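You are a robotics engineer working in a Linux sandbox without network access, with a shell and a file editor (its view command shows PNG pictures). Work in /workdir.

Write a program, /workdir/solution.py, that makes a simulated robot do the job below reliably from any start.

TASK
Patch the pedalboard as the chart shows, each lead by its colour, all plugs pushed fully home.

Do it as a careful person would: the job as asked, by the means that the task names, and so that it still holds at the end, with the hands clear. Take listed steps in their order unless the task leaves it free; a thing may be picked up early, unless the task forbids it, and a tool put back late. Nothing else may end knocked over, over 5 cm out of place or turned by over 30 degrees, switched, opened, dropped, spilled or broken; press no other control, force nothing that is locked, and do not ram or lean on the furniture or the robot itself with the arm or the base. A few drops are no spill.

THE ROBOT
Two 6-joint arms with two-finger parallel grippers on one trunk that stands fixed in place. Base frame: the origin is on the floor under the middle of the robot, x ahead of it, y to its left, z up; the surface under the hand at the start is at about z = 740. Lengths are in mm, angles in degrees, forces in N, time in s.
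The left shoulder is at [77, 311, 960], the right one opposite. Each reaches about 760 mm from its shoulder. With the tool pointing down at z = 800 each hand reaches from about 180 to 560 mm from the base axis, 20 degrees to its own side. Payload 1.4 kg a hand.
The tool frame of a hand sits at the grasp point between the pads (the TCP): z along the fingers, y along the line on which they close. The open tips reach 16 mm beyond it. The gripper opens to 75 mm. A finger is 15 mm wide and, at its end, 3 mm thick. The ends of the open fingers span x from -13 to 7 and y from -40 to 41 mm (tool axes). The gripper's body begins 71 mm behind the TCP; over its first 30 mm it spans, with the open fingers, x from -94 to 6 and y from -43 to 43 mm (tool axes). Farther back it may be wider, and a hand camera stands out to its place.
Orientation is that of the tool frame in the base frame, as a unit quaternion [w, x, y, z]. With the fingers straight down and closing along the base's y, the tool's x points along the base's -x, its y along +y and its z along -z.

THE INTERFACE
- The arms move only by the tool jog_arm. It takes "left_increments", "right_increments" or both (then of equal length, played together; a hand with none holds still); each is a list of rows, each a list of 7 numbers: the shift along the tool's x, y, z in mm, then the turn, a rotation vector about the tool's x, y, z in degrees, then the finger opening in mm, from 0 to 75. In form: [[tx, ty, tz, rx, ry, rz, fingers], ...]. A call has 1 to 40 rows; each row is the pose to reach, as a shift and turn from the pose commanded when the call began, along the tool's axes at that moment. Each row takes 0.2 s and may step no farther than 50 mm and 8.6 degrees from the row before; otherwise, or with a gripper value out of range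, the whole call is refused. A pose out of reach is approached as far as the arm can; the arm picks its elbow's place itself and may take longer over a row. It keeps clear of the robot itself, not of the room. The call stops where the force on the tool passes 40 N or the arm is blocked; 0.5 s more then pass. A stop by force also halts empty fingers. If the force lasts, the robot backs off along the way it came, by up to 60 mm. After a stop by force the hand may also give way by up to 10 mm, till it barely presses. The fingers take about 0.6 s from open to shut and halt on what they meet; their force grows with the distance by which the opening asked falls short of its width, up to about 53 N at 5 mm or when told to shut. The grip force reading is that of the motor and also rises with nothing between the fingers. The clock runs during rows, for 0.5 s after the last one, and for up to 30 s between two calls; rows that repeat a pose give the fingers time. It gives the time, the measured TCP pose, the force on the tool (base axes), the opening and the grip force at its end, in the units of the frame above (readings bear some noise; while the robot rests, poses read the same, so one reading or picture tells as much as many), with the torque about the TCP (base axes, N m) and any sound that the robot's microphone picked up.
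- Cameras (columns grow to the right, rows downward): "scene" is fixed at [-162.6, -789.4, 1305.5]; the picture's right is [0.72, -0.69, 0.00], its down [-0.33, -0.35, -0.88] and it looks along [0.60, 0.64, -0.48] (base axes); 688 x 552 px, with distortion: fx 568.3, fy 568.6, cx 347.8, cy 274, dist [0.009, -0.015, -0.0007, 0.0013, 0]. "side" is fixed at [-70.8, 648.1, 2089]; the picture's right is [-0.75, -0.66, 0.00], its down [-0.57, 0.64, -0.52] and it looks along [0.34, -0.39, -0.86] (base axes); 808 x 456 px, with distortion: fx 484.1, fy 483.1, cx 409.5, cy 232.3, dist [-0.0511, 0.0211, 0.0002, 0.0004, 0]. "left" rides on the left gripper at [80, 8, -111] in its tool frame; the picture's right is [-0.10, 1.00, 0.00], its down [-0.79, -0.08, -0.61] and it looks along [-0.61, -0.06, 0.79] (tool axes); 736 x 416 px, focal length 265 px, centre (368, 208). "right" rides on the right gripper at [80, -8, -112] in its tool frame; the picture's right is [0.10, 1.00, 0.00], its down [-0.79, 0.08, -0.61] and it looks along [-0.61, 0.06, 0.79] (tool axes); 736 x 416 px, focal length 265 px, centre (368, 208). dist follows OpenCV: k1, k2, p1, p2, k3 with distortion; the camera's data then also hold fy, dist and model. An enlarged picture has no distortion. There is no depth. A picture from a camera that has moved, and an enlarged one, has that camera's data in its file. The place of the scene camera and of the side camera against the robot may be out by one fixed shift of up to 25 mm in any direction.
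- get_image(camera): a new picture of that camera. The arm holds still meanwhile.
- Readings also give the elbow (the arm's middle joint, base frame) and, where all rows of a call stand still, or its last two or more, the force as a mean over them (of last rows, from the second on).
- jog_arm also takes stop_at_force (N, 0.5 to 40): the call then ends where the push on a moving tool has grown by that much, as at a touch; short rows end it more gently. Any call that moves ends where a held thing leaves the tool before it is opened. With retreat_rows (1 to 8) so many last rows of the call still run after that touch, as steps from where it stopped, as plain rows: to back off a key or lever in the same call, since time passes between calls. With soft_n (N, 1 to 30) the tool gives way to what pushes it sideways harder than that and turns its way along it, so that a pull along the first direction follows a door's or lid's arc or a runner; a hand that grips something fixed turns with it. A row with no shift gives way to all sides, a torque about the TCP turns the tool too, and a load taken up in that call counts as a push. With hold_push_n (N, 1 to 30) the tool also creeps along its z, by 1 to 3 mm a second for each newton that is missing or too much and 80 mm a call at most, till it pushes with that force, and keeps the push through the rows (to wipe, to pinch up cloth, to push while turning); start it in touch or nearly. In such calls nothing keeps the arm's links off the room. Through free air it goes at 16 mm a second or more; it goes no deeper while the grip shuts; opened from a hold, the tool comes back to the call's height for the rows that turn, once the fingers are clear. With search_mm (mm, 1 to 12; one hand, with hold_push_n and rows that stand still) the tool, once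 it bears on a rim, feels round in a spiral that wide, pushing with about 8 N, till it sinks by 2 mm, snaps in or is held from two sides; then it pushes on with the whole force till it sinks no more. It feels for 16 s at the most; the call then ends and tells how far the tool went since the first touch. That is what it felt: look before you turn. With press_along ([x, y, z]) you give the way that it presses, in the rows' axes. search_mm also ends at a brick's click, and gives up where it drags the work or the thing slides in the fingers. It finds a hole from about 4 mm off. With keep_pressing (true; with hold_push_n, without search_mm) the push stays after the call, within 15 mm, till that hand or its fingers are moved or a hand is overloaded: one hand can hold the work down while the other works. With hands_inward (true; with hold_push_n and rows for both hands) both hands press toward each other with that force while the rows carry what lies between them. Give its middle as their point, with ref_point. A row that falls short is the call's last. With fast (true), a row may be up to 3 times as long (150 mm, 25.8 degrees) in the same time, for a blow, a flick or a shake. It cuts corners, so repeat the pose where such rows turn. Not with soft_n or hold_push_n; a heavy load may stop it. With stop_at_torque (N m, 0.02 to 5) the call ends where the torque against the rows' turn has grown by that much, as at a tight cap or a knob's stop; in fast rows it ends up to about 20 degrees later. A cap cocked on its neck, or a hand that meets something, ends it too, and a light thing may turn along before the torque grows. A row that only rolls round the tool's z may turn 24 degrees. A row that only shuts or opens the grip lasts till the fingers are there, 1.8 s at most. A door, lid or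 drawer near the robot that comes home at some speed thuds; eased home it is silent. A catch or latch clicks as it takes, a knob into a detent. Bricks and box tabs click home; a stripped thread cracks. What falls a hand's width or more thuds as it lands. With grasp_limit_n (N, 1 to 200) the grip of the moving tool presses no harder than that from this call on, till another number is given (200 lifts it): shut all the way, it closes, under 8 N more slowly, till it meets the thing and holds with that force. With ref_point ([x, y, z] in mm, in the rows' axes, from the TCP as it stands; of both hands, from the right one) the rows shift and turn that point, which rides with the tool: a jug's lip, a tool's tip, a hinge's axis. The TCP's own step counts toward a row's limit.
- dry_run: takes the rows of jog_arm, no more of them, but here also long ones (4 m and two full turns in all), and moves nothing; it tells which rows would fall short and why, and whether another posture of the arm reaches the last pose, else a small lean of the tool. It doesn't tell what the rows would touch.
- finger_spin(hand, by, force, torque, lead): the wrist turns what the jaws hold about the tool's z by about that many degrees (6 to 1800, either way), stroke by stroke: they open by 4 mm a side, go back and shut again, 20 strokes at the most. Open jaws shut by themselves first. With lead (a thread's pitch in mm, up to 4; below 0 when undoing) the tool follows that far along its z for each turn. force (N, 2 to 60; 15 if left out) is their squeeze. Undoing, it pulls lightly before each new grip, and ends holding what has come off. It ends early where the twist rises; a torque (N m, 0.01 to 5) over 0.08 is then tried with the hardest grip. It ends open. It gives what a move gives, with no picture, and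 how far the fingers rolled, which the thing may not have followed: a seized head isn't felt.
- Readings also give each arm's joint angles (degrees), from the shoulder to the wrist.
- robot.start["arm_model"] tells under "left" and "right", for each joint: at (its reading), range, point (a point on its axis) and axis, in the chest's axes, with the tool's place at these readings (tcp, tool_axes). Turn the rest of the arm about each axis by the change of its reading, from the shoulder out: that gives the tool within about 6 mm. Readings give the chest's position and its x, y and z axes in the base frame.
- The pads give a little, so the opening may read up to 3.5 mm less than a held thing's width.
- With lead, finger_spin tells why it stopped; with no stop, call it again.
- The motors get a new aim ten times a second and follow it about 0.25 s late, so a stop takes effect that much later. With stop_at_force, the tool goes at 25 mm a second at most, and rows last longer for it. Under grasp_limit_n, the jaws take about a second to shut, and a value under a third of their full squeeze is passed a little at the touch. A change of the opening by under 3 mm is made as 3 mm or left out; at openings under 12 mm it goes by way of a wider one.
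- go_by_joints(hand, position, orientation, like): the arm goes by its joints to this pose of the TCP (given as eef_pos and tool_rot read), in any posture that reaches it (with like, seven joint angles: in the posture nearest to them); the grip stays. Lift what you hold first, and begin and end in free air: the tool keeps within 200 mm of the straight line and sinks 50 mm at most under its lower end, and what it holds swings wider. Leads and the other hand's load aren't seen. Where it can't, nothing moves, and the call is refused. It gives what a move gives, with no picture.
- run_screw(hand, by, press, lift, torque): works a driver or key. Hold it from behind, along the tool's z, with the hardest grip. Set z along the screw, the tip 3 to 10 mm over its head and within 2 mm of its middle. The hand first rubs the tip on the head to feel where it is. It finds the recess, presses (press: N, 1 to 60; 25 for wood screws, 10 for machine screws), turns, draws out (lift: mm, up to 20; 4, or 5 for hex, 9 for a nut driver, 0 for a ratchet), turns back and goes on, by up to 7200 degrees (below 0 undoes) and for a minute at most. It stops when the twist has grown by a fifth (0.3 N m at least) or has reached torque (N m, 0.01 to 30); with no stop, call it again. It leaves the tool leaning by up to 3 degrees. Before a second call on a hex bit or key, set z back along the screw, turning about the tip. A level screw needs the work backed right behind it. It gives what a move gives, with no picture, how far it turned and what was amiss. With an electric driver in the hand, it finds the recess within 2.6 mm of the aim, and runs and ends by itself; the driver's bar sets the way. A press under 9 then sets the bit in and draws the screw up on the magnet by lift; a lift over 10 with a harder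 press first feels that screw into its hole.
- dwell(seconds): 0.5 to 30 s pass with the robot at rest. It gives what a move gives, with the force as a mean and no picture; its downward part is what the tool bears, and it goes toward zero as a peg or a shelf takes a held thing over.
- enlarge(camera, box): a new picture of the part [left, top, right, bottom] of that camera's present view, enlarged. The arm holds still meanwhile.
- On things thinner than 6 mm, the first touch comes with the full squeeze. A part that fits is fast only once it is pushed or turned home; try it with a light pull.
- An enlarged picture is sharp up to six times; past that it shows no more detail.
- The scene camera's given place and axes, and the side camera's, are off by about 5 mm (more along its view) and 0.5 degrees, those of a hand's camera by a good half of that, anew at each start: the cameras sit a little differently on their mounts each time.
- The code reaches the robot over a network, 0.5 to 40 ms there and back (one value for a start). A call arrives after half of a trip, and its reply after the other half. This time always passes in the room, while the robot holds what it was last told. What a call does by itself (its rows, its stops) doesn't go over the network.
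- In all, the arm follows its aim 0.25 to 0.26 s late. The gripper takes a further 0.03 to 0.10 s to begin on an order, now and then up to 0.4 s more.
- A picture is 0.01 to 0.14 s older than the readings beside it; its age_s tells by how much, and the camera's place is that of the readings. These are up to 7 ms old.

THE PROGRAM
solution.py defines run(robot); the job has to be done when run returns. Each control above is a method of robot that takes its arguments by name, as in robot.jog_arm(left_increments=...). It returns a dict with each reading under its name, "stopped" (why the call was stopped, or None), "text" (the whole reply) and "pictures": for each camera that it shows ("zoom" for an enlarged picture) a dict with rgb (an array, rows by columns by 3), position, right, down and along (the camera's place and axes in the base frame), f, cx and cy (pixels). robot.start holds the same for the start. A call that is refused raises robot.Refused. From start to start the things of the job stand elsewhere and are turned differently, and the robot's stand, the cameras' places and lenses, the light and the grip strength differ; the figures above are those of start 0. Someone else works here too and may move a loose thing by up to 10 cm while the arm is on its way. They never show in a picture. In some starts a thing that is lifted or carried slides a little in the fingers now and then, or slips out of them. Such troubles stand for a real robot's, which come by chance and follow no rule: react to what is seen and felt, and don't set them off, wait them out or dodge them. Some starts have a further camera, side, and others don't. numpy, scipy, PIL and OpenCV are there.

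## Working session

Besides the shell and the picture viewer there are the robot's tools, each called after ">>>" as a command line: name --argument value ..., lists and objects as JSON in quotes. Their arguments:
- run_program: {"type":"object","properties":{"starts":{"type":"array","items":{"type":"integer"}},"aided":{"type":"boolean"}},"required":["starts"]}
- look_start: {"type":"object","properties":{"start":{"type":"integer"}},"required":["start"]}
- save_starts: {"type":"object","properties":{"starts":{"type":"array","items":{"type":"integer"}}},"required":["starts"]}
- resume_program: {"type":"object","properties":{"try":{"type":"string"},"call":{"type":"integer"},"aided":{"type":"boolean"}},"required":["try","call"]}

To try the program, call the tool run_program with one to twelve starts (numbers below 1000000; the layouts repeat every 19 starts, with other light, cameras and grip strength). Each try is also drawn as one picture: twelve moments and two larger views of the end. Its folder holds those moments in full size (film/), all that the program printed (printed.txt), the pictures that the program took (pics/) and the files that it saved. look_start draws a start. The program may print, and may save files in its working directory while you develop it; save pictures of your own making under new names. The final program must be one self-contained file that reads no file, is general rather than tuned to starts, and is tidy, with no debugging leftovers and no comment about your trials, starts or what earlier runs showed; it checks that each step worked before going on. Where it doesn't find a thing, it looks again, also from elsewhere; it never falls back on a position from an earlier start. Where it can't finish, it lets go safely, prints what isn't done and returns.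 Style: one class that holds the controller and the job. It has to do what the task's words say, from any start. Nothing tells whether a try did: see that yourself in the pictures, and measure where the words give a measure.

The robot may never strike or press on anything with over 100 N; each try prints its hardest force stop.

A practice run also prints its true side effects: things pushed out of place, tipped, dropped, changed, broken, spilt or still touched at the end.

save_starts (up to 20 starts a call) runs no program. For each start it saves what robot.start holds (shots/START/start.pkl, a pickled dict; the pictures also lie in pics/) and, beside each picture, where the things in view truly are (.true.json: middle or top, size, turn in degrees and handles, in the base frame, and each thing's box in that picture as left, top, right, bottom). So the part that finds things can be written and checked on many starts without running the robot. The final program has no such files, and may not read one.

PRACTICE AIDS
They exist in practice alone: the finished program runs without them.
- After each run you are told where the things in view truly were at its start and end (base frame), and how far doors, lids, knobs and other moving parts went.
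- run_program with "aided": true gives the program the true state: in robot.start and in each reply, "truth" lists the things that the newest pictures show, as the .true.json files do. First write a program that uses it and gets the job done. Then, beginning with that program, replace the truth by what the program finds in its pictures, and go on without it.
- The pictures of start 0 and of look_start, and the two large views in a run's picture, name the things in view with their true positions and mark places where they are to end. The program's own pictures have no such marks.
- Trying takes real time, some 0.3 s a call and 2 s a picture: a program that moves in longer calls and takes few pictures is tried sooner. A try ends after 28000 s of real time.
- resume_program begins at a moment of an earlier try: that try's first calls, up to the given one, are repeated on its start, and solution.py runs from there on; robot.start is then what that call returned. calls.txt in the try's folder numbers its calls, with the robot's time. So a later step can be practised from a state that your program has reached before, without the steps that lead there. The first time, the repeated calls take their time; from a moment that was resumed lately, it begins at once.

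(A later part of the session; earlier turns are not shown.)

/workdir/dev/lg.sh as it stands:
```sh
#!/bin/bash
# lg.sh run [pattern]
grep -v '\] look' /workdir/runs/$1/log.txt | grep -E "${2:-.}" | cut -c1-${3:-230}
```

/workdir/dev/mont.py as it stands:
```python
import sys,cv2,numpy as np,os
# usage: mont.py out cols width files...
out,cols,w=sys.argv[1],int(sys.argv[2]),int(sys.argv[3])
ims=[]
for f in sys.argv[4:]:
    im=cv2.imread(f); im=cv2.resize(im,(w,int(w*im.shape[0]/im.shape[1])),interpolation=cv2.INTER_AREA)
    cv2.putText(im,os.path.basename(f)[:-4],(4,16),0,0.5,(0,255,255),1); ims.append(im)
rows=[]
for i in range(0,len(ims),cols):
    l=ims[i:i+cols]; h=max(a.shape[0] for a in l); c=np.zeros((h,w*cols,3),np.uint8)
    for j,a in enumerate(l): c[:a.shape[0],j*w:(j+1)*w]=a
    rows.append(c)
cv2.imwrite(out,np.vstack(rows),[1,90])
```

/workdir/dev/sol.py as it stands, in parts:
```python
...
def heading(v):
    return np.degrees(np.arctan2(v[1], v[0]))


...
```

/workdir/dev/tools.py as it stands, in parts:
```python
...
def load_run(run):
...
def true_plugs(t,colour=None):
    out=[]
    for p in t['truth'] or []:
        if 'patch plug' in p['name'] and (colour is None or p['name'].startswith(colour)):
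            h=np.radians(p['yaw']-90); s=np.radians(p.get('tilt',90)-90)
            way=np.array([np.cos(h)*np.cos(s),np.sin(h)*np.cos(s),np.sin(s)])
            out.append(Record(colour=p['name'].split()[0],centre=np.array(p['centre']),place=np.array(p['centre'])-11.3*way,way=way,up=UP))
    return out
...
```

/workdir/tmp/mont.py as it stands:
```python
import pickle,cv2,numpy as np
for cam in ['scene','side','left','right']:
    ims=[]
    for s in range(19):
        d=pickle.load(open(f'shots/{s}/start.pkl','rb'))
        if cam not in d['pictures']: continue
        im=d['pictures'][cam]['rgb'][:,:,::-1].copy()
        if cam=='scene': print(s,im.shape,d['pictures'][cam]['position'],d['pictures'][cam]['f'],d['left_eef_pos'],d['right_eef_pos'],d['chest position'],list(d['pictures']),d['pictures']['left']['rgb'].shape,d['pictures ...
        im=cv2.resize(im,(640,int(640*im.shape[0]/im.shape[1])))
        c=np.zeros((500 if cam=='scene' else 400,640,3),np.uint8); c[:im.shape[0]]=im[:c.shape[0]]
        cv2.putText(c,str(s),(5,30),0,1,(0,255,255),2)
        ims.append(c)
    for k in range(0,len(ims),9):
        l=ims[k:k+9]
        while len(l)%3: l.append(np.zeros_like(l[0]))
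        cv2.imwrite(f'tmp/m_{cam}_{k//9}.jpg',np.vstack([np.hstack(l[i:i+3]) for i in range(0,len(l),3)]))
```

>>> resume_program --try "015_start14" --call 79

```text
start 14: the program ran to its end; ended at 278 s after 61 calls; force stops 0; side effects: pb blue lead a is still touched; picture: runs/023_start14/film.png
truly, at the start (base frame, mm): red pedal lead middle [547.0, 594.0, 743.0]; red patch plug middle [437.0, 606.0, 747.0], turned -85.0 degrees; red patch plug middle [440.0, 564.0, 747.0], turned -85.0 degrees; yellow pedal lead middle [653.0, -281.0, 743.0]; yellow patch plug middle [544.0, -305.0, 747.0], turned -67.0 degrees; yellow patch plug middle [561.0, -343.0, 747.0], turned -67.0 degrees; green pedal lead middle [492.0, -426.0, 743.0]; green patch plug middle [394.0, -479.0, 747.0], turned -50.0 degrees; green patch plug middle [421.0, -512.0, 747.0], turned -51.0 degrees; blue pedal lead middle [536.0, 495.0, 743.0]; blue patch plug middle [425.0, 500.0, 747.0], turned -81.0 degrees; blue patch plug middle [431.0, 458.0, 747.0], turned -81.0 degrees; pedalboard middle [517.0, 47.0, 789.0], turned -88.0 degrees; patching work board middle [502.0, 47.0, 751.0], turned -88.0 degrees
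truly, at the end (base frame, mm): red pedal lead middle [547.0, 594.0, 743.0]; red patch plug middle [437.0, 606.0, 747.0], turned -85.0 degrees; red patch plug middle [440.0, 564.0, 747.0], turned -85.0 degrees; yellow pedal lead middle [653.0, -281.0, 743.0]; yellow patch plug middle [544.0, -305.0, 747.0], turned -67.0 degrees; yellow patch plug middle [561.0, -343.0, 747.0], turned -67.0 degrees; green pedal lead middle [492.0, -426.0, 743.0]; green patch plug middle [394.0, -479.0, 747.0], turned -50.0 degrees; green patch plug middle [421.0, -512.0, 747.0], turned -51.0 degrees; blue pedal lead middle [292.0, 14.0, 756.0]; blue patch plug middle [409.0, -28.0, 788.0], turned 92.0 degrees; blue patch plug middle [358.0, 136.0, 747.0], turned 142.0 degrees; patching work board middle [502.0, 47.0, 751.0], turned -88.0 degrees; pedalboard middle [517.0, 47.0, 789.0], turned -88.0 degrees
```

```bash
cd /workdir; dev/lg.sh 023_start14 . 300
```

```text
[92] follow [-0.09  0.58 -1.05] [0.96 0.99 1.22] [0.27 1.65 1.04 0.79 0.65 0.66]
[104] A [-1.19 -0.27 -0.5 ] [0.62 0.43 0.89] [ 0.12 -0.02  0.12  0.   -0.01  0.01] [0.07 0.13 0.14 0.17 0.05 0.08]
[116] B [-0.79 -0.93  0.99] [0.77 0.75 0.64] [ 0.12 -0.16  0.05  0.02 -0.04 -0.03] [0.06 0.15 0.25 0.16 0.05 0.13]
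[128] C [-1.29 -0.33 -1.02] [0.4  0.73 0.76] [ 0.13 -0.01  0.25 -0.19 -0.   -0.  ] [0.08 0.1  0.19 0.19 0.03 0.1 ]
[140] D [-1.5  -0.47 -0.52] [0.54 0.49 1.11] [ 0.16 -0.07  0.24 -0.11 -0.01 -0.02] [0.06 0.16 0.13 0.07 0.03 0.09]
```

```bash
cd /workdir; dev/lg.sh 014_start14 'lay |located|plan |picked|stage|inspect|no way' 200 | sed 's/array//g; s/F=.*sense/sense/; s/ place=\[-.*//' | head -90
```

```text
[27] located colour=blue plugs=[(([429., 465., 750.]), -171), (([424., 506., 751.]), -171)] over=set()
[40] picked w=13.0 sense=-1 lean=20
[41] lay touch=[415.   382.52 747.  ] way=-105.0 cost=0.32
[53] located colour=blue plugs=[(([341., 146., 751.]), -78), (([462., 300., 751.]), 2)] over=set()
[53] plan hand=left colour=blue lean=24 jack=5
[67] picked w=12.7 sense=1 lean=24
[168] located colour=blue plugs=[(([336., 136., 747.]), 62)] over=set()
[168] plan hand=left colour=blue lean=24 jack=1
[182] picked w=12.7 sense=1 lean=24
[195] located colour=blue plugs=[(([336., 133., 760.]), 63)] over=set()
[195] plan hand=left colour=blue lean=30 jack=1
[208] picked w=12.7 sense=1 lean=30
[221] located colour=blue plugs=[(([340., 130., 752.]), 61)] over=set()
[221] plan hand=left colour=blue lean=18 jack=1
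[236] picked w=12.8 sense=1 lean=18
[255] located colour=blue plugs=[(([337., 133., 761.]), 61)] over=set()
[255] plan hand=left colour=blue lean=37 jack=1
[270] picked w=12.7 sense=1 lean=37
[283] located colour=blue plugs=[(([336., 132., 752.]), 60)] over=set()
[283] plan hand=left colour=blue lean=24 jack=1
[292] picked w=12.8 sense=1 lean=24
[337] located colour=yellow plugs=[(([ 564., -338.,  750.]), -156), (([ 553., -301.,  749.]), -156)] over={'blue'}
[351] picked w=13.0 sense=-1 lean=20
[352] lay touch=[ 390.   -278.36  747.  ] way=105.0 cost=0.33
[371] located colour=yellow plugs=[(([ 384., -177.,  751.]), -94)] over={'blue'}
[385] picked w=12.7 sense=-1 lean=20
[386] lay touch=[ 390.   -278.36  747.  ] way=105.0 cost=0.33
[397] located colour=yellow plugs=[(([ 372., -127.,  753.]), 0), (([316., -52., 752.]), 68)] over=set()
[397] plan hand=right colour=yellow lean=24 jack=3
[413] picked w=12.8 sense=1 lean=24
[431] located colour=yellow plugs=[(([ 371., -106.,  752.]), 17), (([316., -40., 757.]), 65)] over=set()
[431] plan hand=right colour=yellow lean=24 jack=6
[447] picked w=13.0 sense=1 lean=24
[468] located colour=yellow plugs=[(([ 365., -110.,  758.]), 10), (([319., -33., 758.]), 56)] over=set()
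[468] plan hand=left colour=yellow lean=24 jack=3
[484] picked w=12.8 sense=1 lean=24
[499] located colour=yellow plugs=[(([319., -40., 753.]), 51), (([356., -98., 761.]), 12)] over={'green', 'blue'}
[504] located colour=green plugs=[(([ 429., -500.,  752.]), -140), (([ 403., -470.,  751.]), -140)] over={'blue'}
[518] picked w=13.0 sense=-1 lean=20
[519] lay touch=[ 440.  -307.3  747. ] way=105.0 cost=2.56
[528] located colour=green plugs=[(([ 530., -197.,  750.]), 5), (([378., -67., 750.]), 96)] over=set()
[528] plan hand=right colour=green lean=24 jack=4
[543] picked w=12.8 sense=1 lean=24
[558] located colour=green plugs=[(([ 385., -135.,  752.]), -32), (([376.,  14., 759.]), 28)] over=set()
[558] plan hand=right colour=green lean=24 jack=7
[571] picked w=13.0 sense=1 lean=24
[606] located colour=green plugs=[(([ 379., -137.,  751.]), -34), (([367.,  22., 754.]), 26)] over=set()
[606] plan hand=right colour=green lean=30 jack=7
[618] picked w=12.7 sense=1 lean=30
[632] located colour=green plugs=[(([ 373., -137.,  763.]), -25), (([367.,  25., 753.]), 30)] over=set()
[632] plan hand=right colour=green lean=18 jack=7
[640] located colour=green plugs=[(([369.,  27., 753.]), 24), (([ 377., -133.,  758.]), -24)] over=set()
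[640] plan hand=right colour=green lean=37 jack=7
[653] picked w=12.7 sense=1 lean=37
[666] located colour=green plugs=[(([ 376., -136.,  756.]), -25), (([369.,  22., 755.]), 25)] over=set()
[666] plan hand=left colour=green lean=30 jack=7
[680] picked w=12.7 sense=1 lean=30
[719] located colour=green plugs=[(([ 371., -136.,  757.]), -24), (([367.,  24., 753.]), 42)] over=set()
[719] plan hand=left colour=green lean=37 jack=7
[731] picked w=12.8 sense=1 lean=37
[748] located colour=green plugs=[(([ 374., -136.,  753.]), -20), (([363.,  27., 752.]), 37)] over=set()
[748] plan hand=right colour=green lean=24 jack=7
[764] picked w=12.7 sense=1 lean=24
[778] located colour=green plugs=[(([ 368., -135.,  753.]), -19), (([364.,  29., 754.]), 36)] over=set()
[778] plan hand=left colour=green lean=24 jack=4
[793] picked w=12.7 sense=1 lean=24
[807] located colour=green plugs=[(([365.,  28., 755.]), 37), (([ 374., -127.,  755.]), -30)] over=set()
[807] plan hand=right colour=green lean=24 jack=4
[819] picked w=13.0 sense=1 lean=24
[838] located colour=green plugs=[(([369.,  29., 755.]), 38), (([ 371., -123.,  758.]), -33)] over=set()
[838] plan hand=left colour=green lean=30 jack=4
[851] picked w=13.0 sense=1 lean=30
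[866] located colour=yellow plugs=[(([ 356., -108.,  761.]), 10), (([322., -43., 753.]), 50)] over={'green'}
[866] plan hand=left colour=yellow lean=18 jack=3
[883] picked w=13.0 sense=1 lean=18
[964] located colour=yellow plugs=[(([351., -39., 755.]), -61)] over=set()
[964] plan hand=right colour=yellow lean=24 jack=6
[977] picked w=12.8 sense=1 lean=24
[992] located colour=yellow plugs=[(([351., -40., 761.]), -68)] over=set()
[992] plan hand=left colour=yellow lean=24 jack=6
[1008] picked w=12.7 sense=1 lean=24
[1066] inspect jack=6 gap=12.84 share=0.46
[1071] located colour=red plugs=[(([437., 568., 748.]), -175), (([432., 608., 751.]), -174)] over={'blue'}
[1087] picked w=13.0 sense=-1 lean=20
[1088] lay touch=[365.   384.46 747.  ] way=-105.0 cost=0.36
[1098] located colour=red plugs=[(([303., 139., 751.]), -113), (([253., 210., 749.]), 171)] over=set()
[1098] plan hand=left colour=red lean=24 jack=0
[1114] picked w=12.7 sense=1 lean=24
[1129] located colour=red plugs=[(([277., 160., 761.]), -147), (([301., 139., 764.]), -109)] over={'blue'}
[1129] plan hand=left colour=red lean=18 jack=2
```

```bash
cd /workdir; python3 - <<'E'
import sys; sys.path.insert(0,'dev')
from tools import *
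tr,pic=load_run('014_start14')
fs=[]
for c0,c1 in ((41,49),(352,362),(386,395),(519,526),(1088,1096)):
    fs+=[f for c,f in pic.items() if c0<=c<=c1 and 'zoom' not in f][:1]
fs+=[f for c,f in pic.items() if 1066<c<=1071 and 'zoom' not in f][:1]
os.system('python3 dev/mont.py tmp/m.jpg 2 736 '+' '.join(fs))
for t in tr:
    if t['tag'] in('lay','picked') and (t['call'] in (40,41,351,352,385,386,518,519,1087,1088)):
        print(t['call'],t['tag'],[(p.colour,p.place.round(),round(heading(p.way))) for p in true_plugs(t)], {h:a['pose'][0].round() for h,a in t['arms'].items()})
E
sed -n 1086,1096p runs/014_start14/calls.txt;  dev/lg.sh 014_start14 'stop|no way' 200
```

```text
40 picked [('red', array([448., 607., 747.]), -175), ('red', array([451., 565., 747.]), -175), ('yellow', array([ 554., -301.,  747.]), -157), ('yellow', array([ 571., -339.,  747.]), -157), ('green', array([ 403., -472.,  747.]), -140), ('green', array([ 430., -505.,  747.]), -141), ('blue', array([436., 502., 747.]), -171), ('blue', array([442., 460., 747.]), -171)] {'left': array([424., 505., 758.]), 'right': array([ 289., -490.,  970.])}
41 lay [('red', array([448., 607., 747.]), -175), ('red', array([451., 565., 747.]), -175), ('yellow', array([ 554., -301.,  747.]), -157), ('yellow', array([ 571., -339.,  747.]), -157), ('green', array([ 403., -472.,  747.]), -140), ('green', array([ 430., -505.,  747.]), -141), ('blue', array([433., 500., 774.]), -171), ('blue', array([442., 459., 747.]), -172)] {'left': array([421., 504., 784.]), 'right': array([ 289., -490.,  971.])}
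351 picked [('red', array([448., 607., 747.]), -175), ('red', array([451., 565., 747.]), -175), ('yellow', array([ 554., -301.,  747.]), -157), ('yellow', array([ 572., -340.,  748.]), -157), ('green', array([ 403., -472.,  747.]), -140), ('green', array([ 430., -505.,  747.]), -141), ('blue', array([443., -23., 787.]), 1), ('blue', array([446., 176., 787.]), 2)] {'left': array([288., 489., 969.]), 'right': array([ 568., -339.,  758.])}
352 lay [('red', array([448., 607., 747.]), -175), ('red', array([451., 565., 747.]), -175), ('yellow', array([ 554., -300.,  747.]), -157), ('yellow', array([ 568., -340.,  772.]), -157), ('green', array([ 403., -472.,  747.]), -140), ('green', array([ 430., -505.,  747.]), -141), ('blue', array([443., -23., 787.]), 1), ('blue', array([446., 176., 787.]), 2)] {'left': array([288., 489., 969.]), 'right': array([ 563., -338.,  780.])}
385 picked [('red', array([448., 607., 747.]), -175), ('red', array([451., 565., 747.]), -175), ('yellow', array([ 386., -184.,  747.]), -95), ('yellow', array([317., -44., 750.]), 144), ('green', array([ 403., -472.,  747.]), -140), ('green', array([ 430., -505.,  747.]), -141), ('blue', array([443., -23., 787.]), 1), ('blue', array([446., 176., 787.]), 2)] {'left': array([289., 490., 969.]), 'right': array([ 383., -185.,  758.])}
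386 lay [('red', array([448., 607., 747.]), -175), ('red', array([451., 565., 747.]), -175), ('yellow', array([ 389., -183.,  779.]), -95), ('yellow', array([317., -56., 750.]), 151), ('green', array([ 403., -472.,  747.]), -140), ('green', array([ 430., -505.,  747.]), -141), ('blue', array([443., -23., 787.]), 1), ('blue', array([446., 176., 787.]), 2)] {'left': array([289., 490., 969.]), 'right': array([ 385., -185.,  789.])}
518 picked [('red', array([448., 607., 747.]), -175), ('red', array([451., 565., 747.]), -175), ('yellow', array([329., -39., 748.]), 53), ('yellow', array([ 369., -103.,  749.]), 9), ('green', array([ 403., -472.,  747.]), -140), ('green', array([ 430., -505.,  747.]), -141), ('blue', array([443., -23., 787.]), 1), ('blue', array([446., 176., 787.]), 2)] {'left': array([289., 490., 968.]), 'right': array([ 426., -507.,  759.])}
519 lay [('red', array([448., 607., 747.]), -175), ('red', array([451., 565., 747.]), -175), ('yellow', array([329., -39., 748.]), 53), ('yellow', array([ 369., -103.,  749.]), 9), ('green', array([ 402., -471.,  747.]), -140), ('green', array([ 429., -505.,  776.]), -141), ('blue', array([443., -23., 787.]), 1), ('blue', array([446., 176., 787.]), 2)] {'left': array([289., 490., 968.]), 'right': array([ 425., -505.,  787.])}
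1087 picked [('red', array([445., 598., 747.]), -171), ('red', array([451., 565., 747.]), -175), ('yellow', array([443.,  76., 787.]), 2), ('yellow', array([446., -84., 787.]), 1), ('green', array([ 377., -130.,  747.]), -29), ('green', array([382.,  29., 750.]), 31), ('blue', array([444., -24., 787.]), 1), ('blue', array([448., 176., 787.]), 2)] {'left': array([426., 602., 754.]), 'right': array([ 292., -492.,  971.])}
1088 lay [('red', array([436., 589., 769.]), -171), ('red', array([451., 564., 747.]), -177), ('yellow', array([443.,  76., 787.]), 2), ('yellow', array([446., -84., 787.]), 1), ('green', array([ 377., -130.,  747.]), -29), ('green', array([382.,  29., 750.]), 31), ('blue', array([444., -24., 787.]), 1), ('blue', array([448., 176., 787.]), 2)] {'left': array([417., 594., 776.]), 'right': array([ 292., -492.,  971.])}
1086 1406.6 s jog_arm
1087 1408.0 s jog_arm
1088 1409.9 s jog_arm
1089 1418.9 s jog_arm
1090 1427.5 s jog_arm
1091 1428.2 s jog_arm
1092 1430.8 s jog_arm
1093 1433.1 s jog_arm
1094 1434.5 s jog_arm
1095 1439.2 s jog_arm
1096 1439.2 s get_image
```

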